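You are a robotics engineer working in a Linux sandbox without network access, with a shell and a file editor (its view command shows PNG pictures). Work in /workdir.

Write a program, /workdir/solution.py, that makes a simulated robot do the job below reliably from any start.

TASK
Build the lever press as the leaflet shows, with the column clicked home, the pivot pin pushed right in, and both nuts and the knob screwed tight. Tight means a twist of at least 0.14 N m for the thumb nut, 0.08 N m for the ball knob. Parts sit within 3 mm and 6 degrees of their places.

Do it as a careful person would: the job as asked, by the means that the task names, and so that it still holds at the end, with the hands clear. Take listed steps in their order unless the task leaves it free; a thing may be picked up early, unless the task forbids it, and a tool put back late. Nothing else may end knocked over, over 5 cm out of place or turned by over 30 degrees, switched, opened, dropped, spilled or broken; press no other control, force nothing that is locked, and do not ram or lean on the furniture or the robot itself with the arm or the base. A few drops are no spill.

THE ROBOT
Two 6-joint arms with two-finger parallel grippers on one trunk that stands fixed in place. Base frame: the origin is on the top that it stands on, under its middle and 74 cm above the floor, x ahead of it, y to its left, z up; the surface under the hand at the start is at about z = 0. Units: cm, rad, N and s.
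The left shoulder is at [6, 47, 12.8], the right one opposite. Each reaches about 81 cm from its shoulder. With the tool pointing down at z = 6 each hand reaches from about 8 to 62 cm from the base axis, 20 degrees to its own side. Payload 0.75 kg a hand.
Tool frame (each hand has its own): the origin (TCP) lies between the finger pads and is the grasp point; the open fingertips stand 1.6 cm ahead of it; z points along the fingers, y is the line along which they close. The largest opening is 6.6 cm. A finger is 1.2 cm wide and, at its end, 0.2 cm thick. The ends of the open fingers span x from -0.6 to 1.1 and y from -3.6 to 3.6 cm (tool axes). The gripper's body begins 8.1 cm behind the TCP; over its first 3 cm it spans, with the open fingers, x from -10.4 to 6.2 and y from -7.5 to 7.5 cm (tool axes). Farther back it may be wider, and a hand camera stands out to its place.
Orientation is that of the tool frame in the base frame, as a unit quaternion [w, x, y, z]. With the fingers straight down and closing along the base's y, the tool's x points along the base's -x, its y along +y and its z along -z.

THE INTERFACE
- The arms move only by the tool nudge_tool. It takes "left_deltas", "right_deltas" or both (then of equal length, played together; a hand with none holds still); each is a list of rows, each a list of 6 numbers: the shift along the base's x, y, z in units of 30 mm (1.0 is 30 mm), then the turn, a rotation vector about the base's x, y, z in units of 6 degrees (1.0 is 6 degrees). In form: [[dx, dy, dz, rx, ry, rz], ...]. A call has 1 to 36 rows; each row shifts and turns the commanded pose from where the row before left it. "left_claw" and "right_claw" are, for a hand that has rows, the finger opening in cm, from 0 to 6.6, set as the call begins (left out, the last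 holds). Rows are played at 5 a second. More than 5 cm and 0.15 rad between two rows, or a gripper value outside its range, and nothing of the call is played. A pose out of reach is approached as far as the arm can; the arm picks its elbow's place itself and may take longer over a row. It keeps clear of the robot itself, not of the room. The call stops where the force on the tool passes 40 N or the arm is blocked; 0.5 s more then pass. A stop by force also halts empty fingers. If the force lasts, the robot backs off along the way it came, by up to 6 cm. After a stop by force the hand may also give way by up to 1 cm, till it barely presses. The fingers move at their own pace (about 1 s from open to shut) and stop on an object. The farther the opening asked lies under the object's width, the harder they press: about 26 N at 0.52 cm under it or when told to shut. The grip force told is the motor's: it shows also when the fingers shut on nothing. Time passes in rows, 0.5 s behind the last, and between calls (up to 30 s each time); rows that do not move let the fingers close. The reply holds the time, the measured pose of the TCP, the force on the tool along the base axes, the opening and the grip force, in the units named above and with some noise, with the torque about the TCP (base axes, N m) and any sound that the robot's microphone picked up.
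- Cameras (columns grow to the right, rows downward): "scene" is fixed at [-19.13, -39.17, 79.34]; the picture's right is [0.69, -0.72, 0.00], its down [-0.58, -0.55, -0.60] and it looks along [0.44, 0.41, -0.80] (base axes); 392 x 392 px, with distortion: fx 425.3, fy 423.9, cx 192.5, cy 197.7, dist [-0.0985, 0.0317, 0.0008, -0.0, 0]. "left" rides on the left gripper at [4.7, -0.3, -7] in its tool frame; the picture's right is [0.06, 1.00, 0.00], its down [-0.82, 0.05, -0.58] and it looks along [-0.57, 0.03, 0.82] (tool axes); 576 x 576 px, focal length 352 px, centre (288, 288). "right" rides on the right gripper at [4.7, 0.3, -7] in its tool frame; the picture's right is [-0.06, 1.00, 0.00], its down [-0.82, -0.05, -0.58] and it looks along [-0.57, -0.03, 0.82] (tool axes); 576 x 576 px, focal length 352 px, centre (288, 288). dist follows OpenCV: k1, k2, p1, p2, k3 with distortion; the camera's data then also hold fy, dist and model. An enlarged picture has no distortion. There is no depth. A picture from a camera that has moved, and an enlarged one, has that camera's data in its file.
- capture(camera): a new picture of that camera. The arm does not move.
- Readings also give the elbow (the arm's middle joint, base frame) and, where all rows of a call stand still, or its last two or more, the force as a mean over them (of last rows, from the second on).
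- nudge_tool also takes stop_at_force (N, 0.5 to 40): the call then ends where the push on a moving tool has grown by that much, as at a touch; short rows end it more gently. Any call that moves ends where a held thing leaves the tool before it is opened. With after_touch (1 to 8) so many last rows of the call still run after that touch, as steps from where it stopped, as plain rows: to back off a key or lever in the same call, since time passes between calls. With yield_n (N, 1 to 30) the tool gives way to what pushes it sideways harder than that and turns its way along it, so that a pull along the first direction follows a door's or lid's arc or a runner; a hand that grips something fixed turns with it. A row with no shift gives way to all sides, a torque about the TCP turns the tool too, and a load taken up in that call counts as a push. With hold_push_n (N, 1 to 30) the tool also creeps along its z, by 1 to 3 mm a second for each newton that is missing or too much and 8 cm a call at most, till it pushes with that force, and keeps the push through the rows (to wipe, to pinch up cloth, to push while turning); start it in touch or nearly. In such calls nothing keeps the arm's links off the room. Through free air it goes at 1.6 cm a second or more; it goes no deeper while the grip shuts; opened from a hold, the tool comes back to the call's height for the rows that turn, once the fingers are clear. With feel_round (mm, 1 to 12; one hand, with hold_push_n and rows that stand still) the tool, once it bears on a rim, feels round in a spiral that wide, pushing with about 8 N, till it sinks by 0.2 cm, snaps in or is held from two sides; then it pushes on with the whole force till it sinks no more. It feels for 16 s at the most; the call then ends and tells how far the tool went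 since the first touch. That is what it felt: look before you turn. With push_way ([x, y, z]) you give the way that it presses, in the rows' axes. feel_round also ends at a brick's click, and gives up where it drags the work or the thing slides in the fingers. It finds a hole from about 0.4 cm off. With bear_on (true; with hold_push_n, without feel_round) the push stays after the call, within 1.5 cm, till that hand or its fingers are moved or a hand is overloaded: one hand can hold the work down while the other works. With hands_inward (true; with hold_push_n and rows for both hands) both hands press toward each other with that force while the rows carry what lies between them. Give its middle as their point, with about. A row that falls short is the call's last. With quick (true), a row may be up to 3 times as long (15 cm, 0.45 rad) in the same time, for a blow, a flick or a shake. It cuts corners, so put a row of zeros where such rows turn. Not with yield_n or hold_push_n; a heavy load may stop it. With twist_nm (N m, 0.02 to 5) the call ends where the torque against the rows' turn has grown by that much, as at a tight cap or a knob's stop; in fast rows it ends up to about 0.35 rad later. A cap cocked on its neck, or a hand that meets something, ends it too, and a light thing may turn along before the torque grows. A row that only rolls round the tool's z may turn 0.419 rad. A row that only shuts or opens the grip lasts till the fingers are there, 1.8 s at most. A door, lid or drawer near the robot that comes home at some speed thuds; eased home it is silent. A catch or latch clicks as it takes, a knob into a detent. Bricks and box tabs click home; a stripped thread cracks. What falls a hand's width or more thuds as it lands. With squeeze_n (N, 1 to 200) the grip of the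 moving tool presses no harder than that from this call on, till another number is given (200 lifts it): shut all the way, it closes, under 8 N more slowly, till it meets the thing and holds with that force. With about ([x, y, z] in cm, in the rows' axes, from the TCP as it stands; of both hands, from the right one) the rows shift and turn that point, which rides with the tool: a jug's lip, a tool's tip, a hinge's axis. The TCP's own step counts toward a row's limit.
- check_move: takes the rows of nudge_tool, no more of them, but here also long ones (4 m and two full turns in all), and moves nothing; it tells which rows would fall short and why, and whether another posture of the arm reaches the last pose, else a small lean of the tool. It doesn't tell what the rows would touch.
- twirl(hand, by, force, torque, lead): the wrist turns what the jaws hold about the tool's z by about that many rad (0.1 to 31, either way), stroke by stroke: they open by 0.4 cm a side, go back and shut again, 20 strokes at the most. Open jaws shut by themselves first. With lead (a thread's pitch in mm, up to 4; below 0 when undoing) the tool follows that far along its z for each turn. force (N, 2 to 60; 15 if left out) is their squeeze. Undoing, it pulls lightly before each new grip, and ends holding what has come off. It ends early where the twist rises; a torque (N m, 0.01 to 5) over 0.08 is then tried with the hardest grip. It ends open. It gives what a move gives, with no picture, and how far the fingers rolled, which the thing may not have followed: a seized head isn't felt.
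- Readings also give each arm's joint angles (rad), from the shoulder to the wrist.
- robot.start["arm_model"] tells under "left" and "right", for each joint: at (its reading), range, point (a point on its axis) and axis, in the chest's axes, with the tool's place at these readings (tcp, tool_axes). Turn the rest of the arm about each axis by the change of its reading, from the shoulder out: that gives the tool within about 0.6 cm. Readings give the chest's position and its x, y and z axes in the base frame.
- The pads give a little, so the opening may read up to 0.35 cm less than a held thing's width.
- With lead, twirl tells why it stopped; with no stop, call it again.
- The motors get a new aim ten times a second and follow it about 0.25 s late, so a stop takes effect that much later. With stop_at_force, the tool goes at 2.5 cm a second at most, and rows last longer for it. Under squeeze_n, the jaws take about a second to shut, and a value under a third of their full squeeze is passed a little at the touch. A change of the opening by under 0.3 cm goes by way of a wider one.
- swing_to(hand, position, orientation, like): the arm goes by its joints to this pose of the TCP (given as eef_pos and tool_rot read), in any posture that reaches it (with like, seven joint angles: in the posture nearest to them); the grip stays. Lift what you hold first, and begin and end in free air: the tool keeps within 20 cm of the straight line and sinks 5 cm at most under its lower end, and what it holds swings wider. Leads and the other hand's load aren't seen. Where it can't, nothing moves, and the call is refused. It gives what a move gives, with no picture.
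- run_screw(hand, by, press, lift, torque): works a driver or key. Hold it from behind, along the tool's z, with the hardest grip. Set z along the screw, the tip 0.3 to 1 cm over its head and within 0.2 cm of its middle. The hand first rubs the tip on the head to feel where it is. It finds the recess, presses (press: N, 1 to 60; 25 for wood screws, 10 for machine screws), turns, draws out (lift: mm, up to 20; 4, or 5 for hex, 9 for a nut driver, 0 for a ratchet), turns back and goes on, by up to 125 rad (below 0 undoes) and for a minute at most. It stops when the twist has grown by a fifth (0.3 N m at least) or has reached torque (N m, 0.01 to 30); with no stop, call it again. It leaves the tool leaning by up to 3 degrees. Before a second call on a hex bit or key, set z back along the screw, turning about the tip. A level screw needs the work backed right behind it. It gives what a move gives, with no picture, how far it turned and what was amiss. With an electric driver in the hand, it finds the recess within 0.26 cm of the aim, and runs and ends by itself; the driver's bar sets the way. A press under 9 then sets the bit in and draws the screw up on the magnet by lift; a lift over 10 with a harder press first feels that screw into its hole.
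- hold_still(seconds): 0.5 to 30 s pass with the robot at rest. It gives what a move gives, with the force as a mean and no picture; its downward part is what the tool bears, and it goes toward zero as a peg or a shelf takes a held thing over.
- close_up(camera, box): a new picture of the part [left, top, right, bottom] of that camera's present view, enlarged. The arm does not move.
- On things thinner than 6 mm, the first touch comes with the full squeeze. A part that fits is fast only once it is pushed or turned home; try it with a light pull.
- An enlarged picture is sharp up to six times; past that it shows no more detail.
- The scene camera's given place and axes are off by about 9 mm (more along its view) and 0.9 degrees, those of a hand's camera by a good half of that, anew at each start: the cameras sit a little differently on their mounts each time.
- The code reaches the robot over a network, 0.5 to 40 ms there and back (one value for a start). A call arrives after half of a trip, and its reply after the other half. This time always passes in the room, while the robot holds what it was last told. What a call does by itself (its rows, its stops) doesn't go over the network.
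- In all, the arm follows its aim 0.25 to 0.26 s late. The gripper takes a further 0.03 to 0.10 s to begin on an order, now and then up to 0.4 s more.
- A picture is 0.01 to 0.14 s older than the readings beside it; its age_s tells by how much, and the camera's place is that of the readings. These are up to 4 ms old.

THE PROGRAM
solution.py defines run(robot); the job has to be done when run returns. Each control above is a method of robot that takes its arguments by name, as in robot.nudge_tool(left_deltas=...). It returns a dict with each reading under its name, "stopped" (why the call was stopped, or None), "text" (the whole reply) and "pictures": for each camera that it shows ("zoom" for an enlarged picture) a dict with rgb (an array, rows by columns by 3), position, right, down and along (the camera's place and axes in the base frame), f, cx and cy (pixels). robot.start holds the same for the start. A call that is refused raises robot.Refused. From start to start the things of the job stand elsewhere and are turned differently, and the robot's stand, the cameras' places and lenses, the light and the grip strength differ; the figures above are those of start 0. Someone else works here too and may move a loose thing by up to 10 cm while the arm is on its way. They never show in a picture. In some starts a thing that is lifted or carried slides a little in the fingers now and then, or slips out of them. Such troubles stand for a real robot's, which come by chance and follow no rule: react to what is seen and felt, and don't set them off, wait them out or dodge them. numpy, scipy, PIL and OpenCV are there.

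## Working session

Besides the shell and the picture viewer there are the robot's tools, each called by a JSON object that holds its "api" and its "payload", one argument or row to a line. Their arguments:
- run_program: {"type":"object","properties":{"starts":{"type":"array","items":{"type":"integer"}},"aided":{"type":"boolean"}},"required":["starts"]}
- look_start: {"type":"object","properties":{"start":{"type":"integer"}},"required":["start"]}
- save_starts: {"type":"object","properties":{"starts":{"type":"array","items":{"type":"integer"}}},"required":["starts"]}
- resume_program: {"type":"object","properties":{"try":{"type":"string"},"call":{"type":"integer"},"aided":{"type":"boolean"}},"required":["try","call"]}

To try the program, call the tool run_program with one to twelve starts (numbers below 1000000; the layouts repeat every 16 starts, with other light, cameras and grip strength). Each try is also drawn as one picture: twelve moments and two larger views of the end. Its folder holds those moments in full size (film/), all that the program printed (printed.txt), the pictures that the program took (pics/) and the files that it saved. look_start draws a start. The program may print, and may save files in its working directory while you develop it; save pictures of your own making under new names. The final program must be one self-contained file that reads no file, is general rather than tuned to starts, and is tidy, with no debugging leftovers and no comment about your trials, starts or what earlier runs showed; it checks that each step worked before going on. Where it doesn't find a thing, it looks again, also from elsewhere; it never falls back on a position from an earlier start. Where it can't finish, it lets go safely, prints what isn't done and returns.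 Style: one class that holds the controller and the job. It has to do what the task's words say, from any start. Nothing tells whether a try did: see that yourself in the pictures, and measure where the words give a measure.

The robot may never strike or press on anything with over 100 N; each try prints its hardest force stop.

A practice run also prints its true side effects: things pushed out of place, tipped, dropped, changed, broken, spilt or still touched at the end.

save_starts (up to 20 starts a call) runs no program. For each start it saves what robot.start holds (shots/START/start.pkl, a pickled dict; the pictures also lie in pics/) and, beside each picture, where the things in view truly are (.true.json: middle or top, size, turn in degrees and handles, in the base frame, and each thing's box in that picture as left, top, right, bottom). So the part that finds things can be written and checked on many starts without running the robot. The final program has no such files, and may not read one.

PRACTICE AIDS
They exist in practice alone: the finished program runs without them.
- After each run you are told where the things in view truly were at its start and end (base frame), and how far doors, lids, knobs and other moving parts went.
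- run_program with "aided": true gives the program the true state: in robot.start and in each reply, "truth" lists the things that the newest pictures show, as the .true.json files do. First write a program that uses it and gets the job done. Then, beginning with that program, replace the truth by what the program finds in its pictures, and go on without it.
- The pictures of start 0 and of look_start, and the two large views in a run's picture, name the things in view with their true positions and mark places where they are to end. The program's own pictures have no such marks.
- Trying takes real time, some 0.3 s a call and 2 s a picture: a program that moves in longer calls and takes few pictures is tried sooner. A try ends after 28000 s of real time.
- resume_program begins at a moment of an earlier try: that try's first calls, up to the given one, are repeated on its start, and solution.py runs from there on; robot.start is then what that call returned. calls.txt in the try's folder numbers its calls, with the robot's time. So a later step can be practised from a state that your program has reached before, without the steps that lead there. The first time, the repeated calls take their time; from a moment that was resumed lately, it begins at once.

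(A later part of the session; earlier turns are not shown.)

```bash
cd /workdir && wc -l src/*.py && cat build.py
```

```text
   190 src/a_geom.py
   126 src/b_kit.py
   254 src/c_vision.py
   185 src/d_arm.py
   209 src/e_control.py
   442 src/f_sight.py
   289 src/g_plan.py
   223 src/h_steps.py
  1918 total
import glob,sys
src=''.join(open(f).read() for f in sorted(glob.glob('/workdir/src/*.py')))
if len(sys.argv)>1:
    src="import os\nos.environ['OMP_NUM_THREADS']=os.environ['OPENBLAS_NUM_THREADS']='1'\n"+src+'\n\n'+open('/workdir/dev/tr.py').read()+open('/workdir/dev/common.py').read()+'\nARGS='+repr(sys.argv[2:])+'\n'+open(f'/workdir/dev/{sys.argv[1]}.py').read()
open('/workdir/solution.py','w').write(src)
import ast,builtins,re
def lint(src,final):
    import symtable
    top=symtable.symtable(src,'s','exec');G={s.get_name() for s in top.get_symbols() if s.is_assigned() or s.is_imported() or s.is_namespace()}|set(dir(builtins))
    def walk(t):
        for s in t.get_symbols():
            if s.is_global() and s.get_name() not in G: print('UNDEFINED',s.get_name(),'in',t.get_name())
        for c in t.get_children(): walk(c)
    walk(top);tree=ast.parse(src)
    D={n.name for n in ast.walk(tree) if isinstance(n,ast.FunctionDef)};S={n.attr for n in ast.walk(tree) if isinstance(n,ast.Attribute) and isinstance(n.ctx,ast.Store)}
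    for a in set(re.findall(r'self\.(\w+)',src))-D-S: print('NO ATTR',a)
    if final:
        for n in (G-set(dir(builtins)))|D:
            if len(re.findall(r'\b'+n+r'\b',src))<2: print('UNUSED',n)
lint(src,len(sys.argv)==1)
```

```bash
cd /workdir && cat src/h_steps.py | head -420
```

```text
    # ------------------------------------------------------------ the steps of the job

    def screw(self, arm, thing, home):
        """Runs the load down its thread in long strokes, then feels its way on until it is well tight."""
        width, tight, tool = arm.opening, TWISTS[thing.name] + 0.105, frame(0.3 * Z * (thing.turned == 0)) @ home
        limit, twist, firm = thing.turned + 60, 0.0, 0
        while firm < 2:
            if thing.turned > limit:
                raise Setback(f"the {thing.name} does not take on its thread")
            if arm.side * arm.goal[5] > 2.79:
                tool = home
                self.set_claw(arm, width + 1.0, 2)
                self.spin(arm, tool, -2.8)
                arm.bias[:5] += 0.4 * np.clip(arm.goal - arm.joints, -0.01, 0.01)[:5]
                self.set_claw(arm, 0, 2)
                if abs(arm.opening - width) > 0.5:
                    raise Setback(f"the {thing.name} has left its stud")
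            roll = arm.side * arm.goal[5]
            stride = min(max(33 - thing.turned, 0.06 if twist > 0.6 * tight else 0.2), 2.8 - roll)
            twist, thing.turned = self.spin(arm, tool, roll + stride), thing.turned + stride
            firm = (firm + 1) * (twist > tight)
            if twist > 0.1:
                self.note("@", round(thing.turned, 2), round(twist, 2), (arm.tool - home)[:3, 3], arm.opening, self.true(thing))

    def seat(self, arm, thing, home):
        """Lets the load go home a stretch at a time, wiggling it on where it sticks. Gives how far it stays out."""
        way, pushes = self.named[thing.kind.host].pose[:3, :3] @ thing.kind.way, [5, 8, 11]
        left = (home - arm.tool)[:3, 3] @ way
        while left > 0.12 and pushes:
            aim = left - 1.7 if left > 1.8 else -0.3
            self.glide(arm, frame(-aim * way) @ home, 0.4, free=False)
            left = (home - arm.tool)[:3, 3] @ way
            self.note("left", (arm.tool - home)[:3, 3], self.true(thing))
            if left > max(aim + 0.45, 0.12):
                self.wiggle(arm, frame(-max(left - 0.4, 0) * way) @ home, way, pushes.pop(0))
                hold, left = arm.hold, (home - arm.tool)[:3, 3] @ way
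                self.check_hold(self.look(arm))
                if norm(rotvec(inv(hold) @ arm.hold)) > 0.1:
                    raise Setback(f"the {thing.name} has turned in the fingers")
                self.note("wiggled", (arm.tool - home)[:3, 3], self.true(thing))
            elif aim < 0:
                break
        return left

    def click(self, arm, home):
        """Presses the column down, harder each time, until its catch is heard."""
        for push in (6, 10, 15, 20):
            if not self.clicked:
                self.wiggle(arm, frame(-0.2 * Z) @ home, -Z, push)

    def hook(self, arm, thing, home):
        """Lowers the lever tail first behind its place, draws it on until its notch catches on the fork,
        and lays it flat while bearing down on it."""
        tool = home @ cocked(18, -0.45) @ inv(arm.hold)
        self.glide(arm, frame(0.5 * Z) @ tool, 0.3, free=False)
        self.note("cocked", self.true(thing))
        if self.seat(arm, thing, tool) > 0.4:
            raise Setback("the lever sticks in the fork")
        for angle, shift, press in ((16, 0.3, 0.4), (8, 0.3, 0.35), (3, 0.25, 0.3), (0, 0.15, 0.25)):
            self.glide(arm, frame(-press * Z) @ home @ cocked(angle, shift) @ inv(arm.hold), 0.15, free=False)
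            self.check_hold(self.look(arm))
            self.note("hook", twist_of(inv(home) @ arm.tool @ arm.hold)[::2] * [1, 1, -1 / DEG], self.true(thing))

    def push(self, arm, thing, home):
        """Pushes the pin on by stages, watching how far it has truly gone in, since the press leans when it sticks."""
        way, snags = self.named[thing.kind.host].pose[:3, :3] @ thing.kind.way, 0
        aim = thing.gap = (home - arm.tool)[:3, 3] @ way
        while (thing.gap > SEATED or thing.gap - aim < 0.75) and snags < 5:
            if thing.gap - aim > 0.9:
                snags, aim = snags + 1, thing.gap - 0.4
                self.wiggle(arm, frame(-aim * way) @ home, way, min(2 + snags, 6), 2 + 0.4 * snags)
            else:
                aim = max(aim - 1.0, min(aim - 0.25, -0.5))
                self.glide(arm, frame(-aim * way) @ home, 0.25, free=False)
            felt = (home - arm.tool)[:3, 3] @ way
            thing.gap = min(self.shortfall(self.look(arm), thing), felt + 0.6)
            self.note("push", np.array([aim, felt, thing.gap]), self.true(thing))
        if not self.fast(thing):
            self.named["lever"].done = False
            raise Setback("the pin sticks")

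    def slide_base(self):
        """Slides the base, which is too heavy to lift, to where the arms can best work on it."""
        base, route = self.named["base"], self.base_route()
        grips = self.grips_at(base, base.pose, self.grips(base)) if route else []
        for plan in grips:
            tools = [pose @ plan.turns[0] @ inv(plan.hold.pose) for pose in route]
            if all(in_range(joints_for(plan.arm, tool)) and gaps(hand_bodies(tool, 6), self.scenery(base)).min() > 0.5 for tool in tools):
                arm, plan.take = plan.arm, plan.turns[0]
                self.grasp(base, plan)
                level = frame(0.2 * Z)
                for tool in tools:
                    self.glide(arm, level @ tool, 0.4, free=False)
                lag = np.clip(twist_of(inv(arm.tool) @ tools[-1]), -2, 2) * [1, 1, 0, 0, 0, 1]
                self.glide(arm, level @ tools[-1] @ step(0.8 * lag), 0.4, free=False)
                self.let_go(arm)
                self.note("slid", len(route), (base.pose - route[-1])[:3, 3], heading(base.pose @ inv(route[-1])) / DEG)
                base.pose = resting(base.shape, -Z, heading(base.pose), carry(base.pose, base.shape.middle))
                if self.spot(view := self.look(arm), base) is None:
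                    raise self.lose(view, base)
                return

    def advance(self, thing):
        """Takes a part one move nearer to being fitted: to a handier spot, or into its place."""
        host, depth = self.named[thing.kind.host], thing.kind.depth
        started = thing.host is host and (self.fast(thing) or thing.gap < depth - 0.3 and thing.name != "lever")
        plan, toppled = self.plan(thing), thing.pose[2, 2] < 0.9
        arm, way = plan.arm, host.pose[:3, :3] @ thing.kind.way
        self.note("=====", thing.name, arm.name, round(plan.cost, 1), (plan.hold.rank, plan.hold.tilt), plan.stop is not None and plan.stop[:3, 2:].T.ravel(), started)
        thing.tried.append((plan.hold.rank, plan.hold.tilt))
        self.grasp(thing, plan)
        if started:
            home, arm.exit = frame(thing.gap * way) @ arm.tool @ arm.hold, -way * (depth + thing.kind.hover + 0.15)
        else:
            self.lift(arm, toppled)
            if plan.stop is not None:
                self.put_down(arm, plan.stop)
                thing.tried, thing.lost = thing.tried[:-1], toppled
                return
            home = self.enter(thing, plan)
        tool = home @ inv(arm.hold)
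        if thing.name in TWISTS:
            self.screw(arm, thing, tool)
        elif thing.name == "lever":
            self.hook(arm, thing, home @ inv(thing.kind.lead))
        elif thing.name == "pin":
            self.push(arm, thing, tool)
        elif self.seat(arm, thing, tool) > max(depth - 1.0, 0.35):
            raise Setback(f"the {thing.name} sticks on its way in")
        elif thing.name == "column":
            self.click(arm, tool)
        thing.worked = self.clicked or thing.name != "column"
        self.let_go(arm)
        self.inspect(thing)
        if not thing.done:
            raise Setback(f"the {thing.name} is not home")
        self.save(thing.name)

    def fast(self, thing):
        """Whether a part may be held by its thread or its catch, so that it must not be pulled."""
        return thing.turned > 3 or thing.name == "column" and self.clicked or thing.name == "pin" and thing.gap < 1.6

    def free_hand(self, arm):
        """After a setback: leaves a part that is fast where it is, puts any other load down, and rises clear."""
        thing, arm.goal, arm.bias = arm.load, arm.joints, np.clip(arm.bias, -0.008, 0.008)
        self.aim_at(arm, arm.joints)
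        if thing:
            self.set_claw(arm, 0)
            if arm.opening < 0.15 or arm.exit.any() and self.fast(thing) or thing.name == "base":
                thing.lost = True
                self.let_go(arm)
                thing.pose = resting(thing.shape, -Z, heading(thing.pose), carry(thing.pose, thing.shape.middle))
            else:
                self.glide(arm, frame(arm.exit) @ arm.tool, 0.4, free=False)
                arm.exit = 0 * Z
                self.put_down(arm)
        else:
            self.set_claw(arm, arm.opening + 1.0 * (arm.claw == 0), 2)
            self.glide(arm, arm.tool @ frame(-3 * Z * (arm.tool[2, 3] < 24)), 0.6, free=False)
            self.rise(arm, 6)

    def recover(self, thing):
        """Frees the hands. After trouble at the press it finds the base afresh and checks the last part that was fitted."""
        base, before, was_near = self.named["base"], self.parts[self.parts.index(thing) - 1], thing.near
        for arm in self.arms:
            self.free_hand(arm)
        base.lost |= any(part.lost and part.near for part in self.parts)
        for missing in (base, self.root(thing), thing):
            self.locate(missing)
        if was_near and before.done and not thing.near:
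            self.inspect(before)

    def locate(self, thing):
        """Finds a missing thing: at its place on the press if it had come near that, or else wherever it lies."""
        if thing.lost and thing.near and (thing.gap == np.inf or self.fast(thing)):
            self.inspect(thing)
        if thing.lost:
            thing.host, home = None, thing.pose
            self.seek(thing)
            miss = (inv(home) @ thing.pose)[:3, 3]
            thing.near = thing.near and norm(miss) < 0.6 and thing.pose[2, 2] > 0.99
            if thing.near:
                thing.host, thing.gap = self.named[thing.kind.host], abs(miss @ thing.kind.way)
            else:
                thing.turned = 0.0

    def build(self):
        base, attempts, troubled = self.named["base"], [], False
        while (thing := next((part for part in self.parts if not part.done), None)) and attempts.count(thing) < 20:
            attempts.append(thing)
            try:
                if troubled or base.lost or self.root(thing).lost or thing.lost:
                    self.recover(thing)
                    troubled = False
                elif not base.done:
                    base.done = True
                    self.slide_base()
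                else:
                    self.advance(thing)
                    if thing.done and thing.name == "knob":
                        self.inspect(self.named["pin"])
            except (Setback, self.robot.Refused) as why:
                print(f"Setback: {why}.")
                self.note("SETBACK", why)
                attempts, troubled = attempts + [thing] * 4 * isinstance(why, Impasse), True
        self.finish([part.name for part in self.parts if not part.done])

    def finish(self, missing):
        """Lets go, takes both hands clear and says what is left to do."""
        for action in (self.free_hand, self.park):
            for arm in self.arms:
                try:
                    action(arm)
                except (Setback, self.robot.Refused) as why:
                    print(f"While clearing away, {why}.")
        print(f"Not fitted: {', '.join(missing)}." if missing else "The press is built.")


def run(robot):
    builder = PressBuilder(robot)
    builder.survey()
    builder.build()
```

```bash
cd /workdir && cat src/a_geom.py src/b_kit.py
```

```text
from contextlib import suppress
from functools import lru_cache
from types import SimpleNamespace

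import cv2
import numpy as np
from scipy.spatial import ConvexHull
from scipy.spatial.transform import Rotation

# A plain record that equals only itself.
Bag = type("Bag", (SimpleNamespace,), {"__eq__": object.__eq__, "__hash__": object.__hash__})

# ---------------------------------------------------------------- frames (cm, rad)

PI = np.pi
DEG = PI / 180
X, Y, Z = np.eye(3)
norm = np.linalg.norm


def rot(vector):
    return cv2.Rodrigues(np.asarray(vector, float))[0]


def rotvec(matrix):
    return Rotation.from_matrix(matrix[..., :3, :3]).as_rotvec()


def frame(position=(0, 0, 0), axes=np.eye(3)):
    pose = np.eye(4)
    pose[:3, :3], pose[:3, 3] = axes, position
    return pose


def turn(vector):
    return frame(axes=rot(vector))


def inv(pose):
    return frame(-pose[:3, 3] @ pose[:3, :3], pose[:3, :3].T)


def carry(pose, points):
    return np.asarray(points, float) @ pose[:3, :3].T + pose[:3, 3]


def step(twist):
    return frame(twist[:3], rot(twist[3:]))


def twist_of(pose):
    return np.concatenate([pose[..., :3, 3], rotvec(pose)], -1)


def rigid(pose):
    """The pose freed of rounding errors, which would grow from one use to the next."""
    return step(twist_of(pose))


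def adjoint(pose):
    """Takes a twist in the pose's own frame to the frame that the pose is given in."""
    axes = pose[:3, :3]
    return np.block([[axes, np.cross(np.eye(3), pose[:3, 3]) @ axes], [np.zeros((3, 3)), axes]])


def unit(vectors):
    return vectors / np.maximum(norm(vectors, axis=-1, keepdims=True), 1e-12)


def wrap(angle, period=2 * PI):
    return (angle + period / 2) % period - period / 2


def heading(pose):
    return np.arctan2(pose[1, 0], pose[0, 0])


def swing(start, end):
    """The shortest rotation that takes one direction to another, as a vector."""
    axis = np.cross(start, end)
    return unit(axis) * np.arctan2(norm(axis), start @ end)


# ---------------------------------------------------------------- solid models

def square(x, y, *levels):
    """Corners of stacked rectangles, each given as (z, half length, half width)."""
    return np.array([(x + i * a, y + j * b, z) for z, a, b in levels for i in (-1, 1) for j in (-1, 1)])


def lathe(x, y, *levels, sides=28):
    """Corners of stacked circles, each given as (z, radius)."""
    angles = np.arange(sides) * 2 * PI / sides
    return np.array([(x + r * np.cos(a), y + r * np.sin(a), z) for z, r in levels for a in angles])


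def crosswise(x, z, *levels):
    """A lathed solid along y."""
    return lathe(x, z, *levels)[:, [0, 2, 1]]


def slab(outline, half):
    """An outline in x and z, given a thickness along y."""
    return np.array([(x, y, z) for x, z in outline for y in (-half, half)])


def block(x, y, a, b, low, high, radius=0.0):
    """A box with rounded edges."""
    core = square(x, y, (low + radius, a - radius, b - radius), (high - radius, a - radius, b - radius))
    arc = np.array([(np.cos(t), np.sin(t), 0) for t in np.radians([0, 20, 45, 70, 90])])
    rounds = np.vstack([np.roll(arc, k, 1) for k in range(3)]) * radius
    return np.unique(np.vstack([c + rounds * np.sign(c - core.mean(0)) for c in core]).round(6), axis=0)


def make_shape(solids, holes=(), spacing=0.15, ball=None, berth=0.0):
    """A union of convex solids less convex holes, with sample points along all of its edges."""
    planes, rows = [], []
    for index, corners in enumerate([*solids, *holes]):
        hull = ConvexHull(corners)
        planes.append(hull.equations[np.unique(hull.equations.round(4) + 0.0, axis=0, return_index=True)[1]])
        side = 1 if index < len(solids) else -1
        for face, others in enumerate(hull.neighbors):
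            for k, other in enumerate(others):
                one, two = hull.equations[[face, other], :3]
                if other < face or one @ two > 0.9999:
                    continue
                a, b = corners[np.delete(hull.simplices[face], k)]
                length = norm(b - a)
                middle = unit(one + two)
                crease = 1.0 if one @ two < 0.88 else 0.3 * (length > 0.5 and np.sort(abs(middle))[1] > 0.7 and one @ two < 0.95)
                if not crease and length < 0.15:
                    continue
                count = max(1, round(length / spacing))
                for t in (np.arange(count) + 0.5) / count:
                    rows.append([*a + (b - a) * t, *(b - a) / length, *one, *two, *middle * side,
                                 crease, length / count, index])
    rows = np.array(rows)
    corners = np.vstack(solids)
    shape = Bag(solids=list(solids), planes=np.vstack(planes), starts=np.cumsum([0] + [len(p) for p in planes[:-1]]),
                ball=ball, berth=berth, corners=corners[ConvexHull(corners).vertices], low=corners.min(0), high=corners.max(0))
    shape.middle, shape.radius = (shape.low + shape.high) / 2, norm(shape.high - shape.low) / 2
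    across = np.cross(rows[:, 3:6], rows[:, 12:15])
    filled = sum(inside(shape, rows[:, :3] + 0.012 * (np.cos(a) * rows[:, 12:15] + np.sin(a) * across)).astype(int)
                 for a in (np.arange(24) + 0.37) * PI / 12)
    real = (filled > 0) & (filled < 23) & ((abs(filled - 12) > 1) | (rows[:, 15] < 1))
    shape.edges = rows[real & ((rows[:, 15] == 1) | (rows[:, 17] < len(solids)))]
    skin = np.vstack([corners, rows[rows[:, 17] < len(solids), :3]])
    shape.skin = skin[np.unique((skin / (4 * spacing)).round() + 0.0, axis=0, return_index=True)[1]]
    scatter = np.random.default_rng(0).uniform(shape.low, shape.high, (400, 3))
    shape.core = scatter[inside(shape, scatter)][:80]
    return shape


def depths(shape, points):
    """How far the points lie outside each solid and hole (below zero within it)."""
    return np.maximum.reduceat(points @ shape.planes[:, :3].T + shape.planes[:, 3], shape.starts, axis=1)


def inside(shape, points):
    within, count = depths(shape, points) < 0, len(shape.solids)
    return within[:, :count].any(1) & ~within[:, count:].any(1)


def hides(shape, points, eye):
    """Whether the shape lies between each point and the eye (all in the shape's frame)."""
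    span = norm(eye - points, axis=1)[:, None]
    rate = (eye - points) / span @ shape.planes[:, :3].T
    rate[abs(rate) < 1e-9] = 1e-9
    cut = -(points @ shape.planes[:, :3].T + shape.planes[:, 3]) / rate
    enter = np.maximum(np.maximum.reduceat(np.where(rate < 0, cut, -1e9), shape.starts, axis=1), 0.04)
    leave = np.minimum(np.minimum.reduceat(np.where(rate > 0, cut, 1e9), shape.starts, axis=1), span)
    count = len(shape.solids)
    probe = np.hstack([enter[:, :count], leave[:, count:]])[:, :, None] + 0.01
    within = (probe > enter[:, None]) & (probe < leave[:, None])
    return (within[..., :count].any(2) & ~within[..., count:].any(2)).any(1)


def gaps(bodies, obstacles, far=4.0):
    """The free distance from the bodies to each obstacle; both are lists of shapes with their poses."""
    middles = np.array([carry(pose, shape.middle) for shape, pose in obstacles])
    radii, berths = np.array([(shape.radius, shape.berth) for shape, _ in obstacles]).T
    result = far + berths
    for shape, pose in bodies:
        for k in np.flatnonzero(norm(middles - carry(pose, shape.middle), axis=1) < radii + shape.radius + result):
            other, between = obstacles[k][0], inv(obstacles[k][1]) @ pose
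            middle = carry(between, shape.middle)
            if norm(middle - np.clip(middle, other.low, other.high)) < shape.radius + result[k]:
                result[k] = min(result[k], depths(other, carry(between, shape.skin))[:, :len(other.solids)].min(),
                                depths(shape, carry(inv(between), other.skin))[:, :len(shape.solids)].min())
    return result - berths


# ---------------------------------------------------------------- the kit

def bore(x, y, radius, low, high, chamfer):
    """A round hole with a chamfered mouth."""
    return [lathe(x, y, (low, radius), (high - chamfer, radius)),
            lathe(x, y, (high - chamfer, radius), (high, radius + chamfer))]


def pocket(x, a, b, low, high, chamfer):
    """A rectangular hole with a chamfered mouth."""
    return [square(x, 0, (low, a, b), (high - chamfer, a, b)),
            square(x, 0, (high - chamfer, a, b), (high, a + chamfer, b + chamfer))]


def pin_hole(x, z, half):
    """A hole along y, chamfered at both ends."""
    return [crosswise(x, z, (0.1 - half, 0.415), (half - 0.1, 0.415)),
            *(crosswise(x, z, (s * (half - 0.1), 0.415), (s * half, 0.515)) for s in (-1, 1))]


SHAPES = {
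    "base": make_shape(
        [block(0, 0, 9.5, 4.8, 0, 1.4, 0.3), block(-6, 0, 2.2, 2.2, 1.25, 3.8, 0.13), block(6.45, 0, 0.8, 3.6, 1.3, 2.75, 0.1),
         *(lathe(0.5, y, (1.2, 0.29), (3.6, 0.29), (3.7, 0.2)) for y in (-3.2, 3.2))],
        pocket(-6, 1.22, 1.22, 1.4, 3.8, 0.16) + pocket(6.45, 0.27, 2.83, 1.4, 2.75, 0.13), 0.25),
    "plate": make_shape([block(0, 0, 2, 4.4, 0, 1)],
                        pocket(0, 1.13, 1.83, 0, 1, 0.1) + bore(0, -3.2, 0.34, 0, 1, 0.1) + bore(0, 3.2, 0.34, 0, 1, 0.1)),
    "nut": make_shape([lathe(0, 0, (0.4, 1.1), (1.3, 1.1), (1.4, 1.06)), lathe(0, 0, (0, 0.7), (0.4, 0.7))],
                      bore(0, 0, 0.34, 0, 1.4, 0.08)),
    "nest": make_shape([square(0, 0, (0, 1.04, 1.74), (0.06, 1.1, 1.8), (2.33, 1.1, 1.8))],
                       pocket(0, 0.34, 1.35, 1.2, 2.33, 0.06)),
    "guard": make_shape([square(0, 0, (0, 0.24, 2.8), (5.6, 0.24, 2.8), (6, 0.24, 2.4))]),
    "column": make_shape([square(0, 0, (0, 1.15, 1.15), (0.05, 1.2, 1.2), (9, 1.2, 1.2)),
                          square(0, 0, (9, 0.8, 0.8), (11.08, 0.8, 0.8), (11.23, 0.66, 0.66))]),
    "head": make_shape(
        [block(3.25, 0, 5.05, 1.7, 0, 2.4, 0.08), block(2.7, 0, 1.1, 0.635, 2.4, 6.8),
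         *(block(2.7, y, 1.1, 0.3825, 2.3, 8.8, 0.1) for y in (-1.0175, 1.0175))],
        [block(0, 0, 0.825, 0.825, 0, 2.4)] + bore(6.5, 0, 0.925, 0, 2.4, 0.12) + pin_hole(2.7, 7.6, 1.4), 0.2),
    "bush": make_shape([lathe(0, 0, (0, 0.83), (0.07, 0.9), (2.4, 0.9)), lathe(0, 0, (2.4, 1.3), (3.2, 1.3)),
                        lathe(0, 0, (3.2, 0.645), (3.7, 0.645))], bore(0, 0, 0.54, 0, 3.7, 0.08)),
    "spring": make_shape([lathe(0, 0, (0.21, 0.98), (1.99, 0.98))], [lathe(0, 0, (0.21, 0.745), (1.99, 0.745))]),
    "ram": make_shape([lathe(0, 0, (0, 0.4), (0.1, 0.5), (8.6, 0.5)), lathe(0, 0, (8.6, 1.1), (9.6, 1.1))]),
    "lever": make_shape(
        [slab([(-2.2, 0), (-1.23, 0), (-1.13, 0.1), (-1.13, 2), (-2.2, 2)], 0.6), block(0, 0, 1.13, 0.6, 0.4, 2),
         slab([(1.13, 0.1), (1.23, 0), (5.3, 0), (10.8, 1.1), (10.8, 2), (1.13, 2)], 0.6),
         lathe(9.95, 0, (2, 0.39), (3.1, 0.39), (3.2, 0.3))], pin_hole(0, 1.2, 0.6)),
    "pin": make_shape([lathe(0, 0, (-1.8, 1), (0, 1), sides=6)[:, [0, 2, 1]],
                       crosswise(0, 0, (0, 0.4), (2.88, 0.4), (3.1, 0.25))]),
    "knob": make_shape([lathe(0, 0, *((1.22 + 1.5 * np.sin(a), 1.5 * np.cos(a)) for a in np.linspace(-0.95, 1.45, 9)), sides=16)],
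                       ball=(1.22 * Z, 1.47)),
    "holder": make_shape([block(-2.6, 0, 2.2, 3.6, 0, 3), block(2.2, 0, 2.6, 3.6, 0, 1.58)],
                         [lathe(-2.6, 0, (0.4, 0.65), (3, 0.65)), block(2.6, 0, 0.4, 2.97, 0.4, 1.58)], 0.25),
    "leaflet": make_shape([slab([(-9.65, 0.2), (4.5, 26.5), (4.8, 26.35), (-9.35, 0.05)], 21)], spacing=0.5, berth=1.5),
}
SHAPES["spring"].corners = lathe(0, 0, (0, 1), (2.2, 1))  # It rests on its wire ends, beyond the rims that show.


def grip(point, across, width, tilt=0, blind=(0, 0)):
    """Where the pads meet a part, the line along which they close, the tool's best tilt about that line
    in degrees, and the tilts at which the part would hide itself from the hand's camera."""
    return Bag(point=np.array(point, float), across=across, width=width, tilt=tilt, blind=blind)


def kind(colour, turns, grips=(), host=None, places=(), depth=0.0, way=-Z, camera=None, hover=0.35, lead=frame(), falls=()):
    """A part: its turns of symmetry (0 if round), its places on its host, how deep and which way it goes in,
    the side of the host from which that is best watched, how far out and how far askew it is lined up,
    and the sides on which it can come to lie when it falls."""
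    spins = [turn(Z * angle) for angle in np.linspace(0, 2 * PI, turns or 24, endpoint=False)]
    return Bag(colour=colour, turns=turns, spins=spins, grips=grips, host=host, places=[frame(p) for p in places],
               depth=depth, way=way, camera=camera, hover=hover, lead=lead, rests=[-Z, *falls])


def slant(degrees):
    """The way down as a part sees it when it has tipped by that much about its y."""
    return rot(-Y * degrees * DEG) @ -Z


def cocked(degrees, shift):
    """The lever raised by that much about the rear edge of the fork's floor, and shifted along itself."""
    return frame((-1.1, 0, 0.4), rot(-Y * degrees * DEG)) @ frame((1.1 + shift, 0, -0.4))


KINDS = {
    "base": kind("green", 1, [grip((-6, 0, 2.3), X, 4.4)]),
    "plate": kind("dark", 2, [grip((0, 0, 0.8), X, 4), grip((1.565, 0, 0.8), X, 0.87)], "base", [(0.5, 0, 1.4)], 2.3),
    "nut": kind("steel", 0, [grip((0, 0, z), X, 2.2) for z in (0.9, 0.5)], "plate", [(0, -3.2, 1), (0, 3.2, 1)], 1.3,
                falls=[X, Z]),
    "nest": kind("yellow", 2, [grip((0, 0, z), *side) for z in (1.95, 1.15) for side in ((X, 2.2), (Y, 3.6))],
                 "plate", [(0, 0, 0)], 1.0, hover=1.6, falls=[X, Y, Z]),
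    "guard": kind("yellow", 2, [grip((0, 0, 5), X, 0.5), grip((0, 0, 4.8), Y, 5.6), grip((0.45, 0, 3.4), Y, 5.6),
                                grip((0.45, 0, 3), Z, 6)], "base", [(6.45, 0, 1.4)], 1.4, falls=[X]),
    "column": kind("steel", 4, [grip((0, 0, 10.4), X, 1.6), grip((0, 0, 5.5), X, 2.4)], "base", [(-6, 0, 1.4)], 2.4,
                   camera=-X, falls=[X]),
    "head": kind("green", 1, [grip((2.7, 0, 7.4), Y, 2.8), grip((2.7, 0, 4.2), X, 2.2), grip((2.7, 0, 3.4), Y, 2.8)],
                 "column", [(0, 0, 9)], 2.25, camera=-X, falls=[Y, -Y, slant(125), slant(-118)]),
    "bush": kind("yellow", 0, [grip((0, 0, 3.1), X, 2.6), grip((0, 0, 2.7), X, 2.6), grip((0, 0, 1), X, 1.8)],
                 "head", [(6.5, 0, 0)], 2.4, camera=X, falls=[slant(80.3), Z]),
    "spring": kind("blue", 0, [grip((0, 0, z), X, 2) for z in (1.4, 1.1)], "head", [(6.5, 0, 3.2)], 0.5, camera=X,
                   falls=[X]),
    "ram": kind("steel", 0, [grip((0, 0, 9.2), X, 2.2, -8, (0, 50)), grip((0, 0, 6.6), X, 1, -8, (0, 50))],
                "head", [(6.5, 0, -3.2)], 6.9, camera=X, hover=2.05, falls=[slant(86)]),
    "lever": kind("red", 1, [grip((3.5, 0, 1.2), Y, 1.2, 4), grip((5.9, 0, 1.03), Z, 1.95, 90)], "head", [(2.7, 0, 6.4)], 2.0,
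                  camera=-X, lead=frame(0.2 * Z) @ cocked(6, -0.45), falls=[Y, -Y]),
    "pin": kind("steel", 1, [grip((0, -1.1, 0.05), X, 2, 15), grip((0, 0.65, 0), Y, 4.9)], "head", [(2.7, -1.4, 7.6)], 3.1,
                way=Y, camera=-Y, falls=[-Y]),
    "knob": kind("dark", 0, [grip((0, 0, 1.25), X, 2.9)], "lever", [(9.95, 0, 2)], 1.2, camera=X, falls=[X]),
    "holder": kind("wood", 1),
    "leaflet": kind("steel", 1),
}
PLAINEST_FIRST = "base leaflet head lever holder spring nest bush knob plate column pin nut ram guard".split()
TWISTS = {"nut": 0.14, "knob": 0.08}
IN_HOLDER = {"ram": frame((-2.6, 0, 0.4)), "guard": frame((2.6, 0, 0.4))}


def resting(shape, down, yaw, place):
    """The pose of a shape that lies on the table with its middle over that place."""
    axes = rot(Z * yaw) @ (rot(X * PI) if down[2] > 0.99 else rot(swing(down, -Z)))
    return frame([*(place[:2] - (axes @ shape.middle)[:2]), -(shape.corners @ axes[2]).min()], axes)


def leanings(turns):
    """Ways down, about 20 degrees apart, for a part that leans on something."""
    return [rot(Z * yaw) @ slant(tip) for tip in range(20, 180, 20)
            for yaw in (np.arange(0, 2 * PI / turns, 0.4 / np.sin(tip * DEG)) if turns else [0])]
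```

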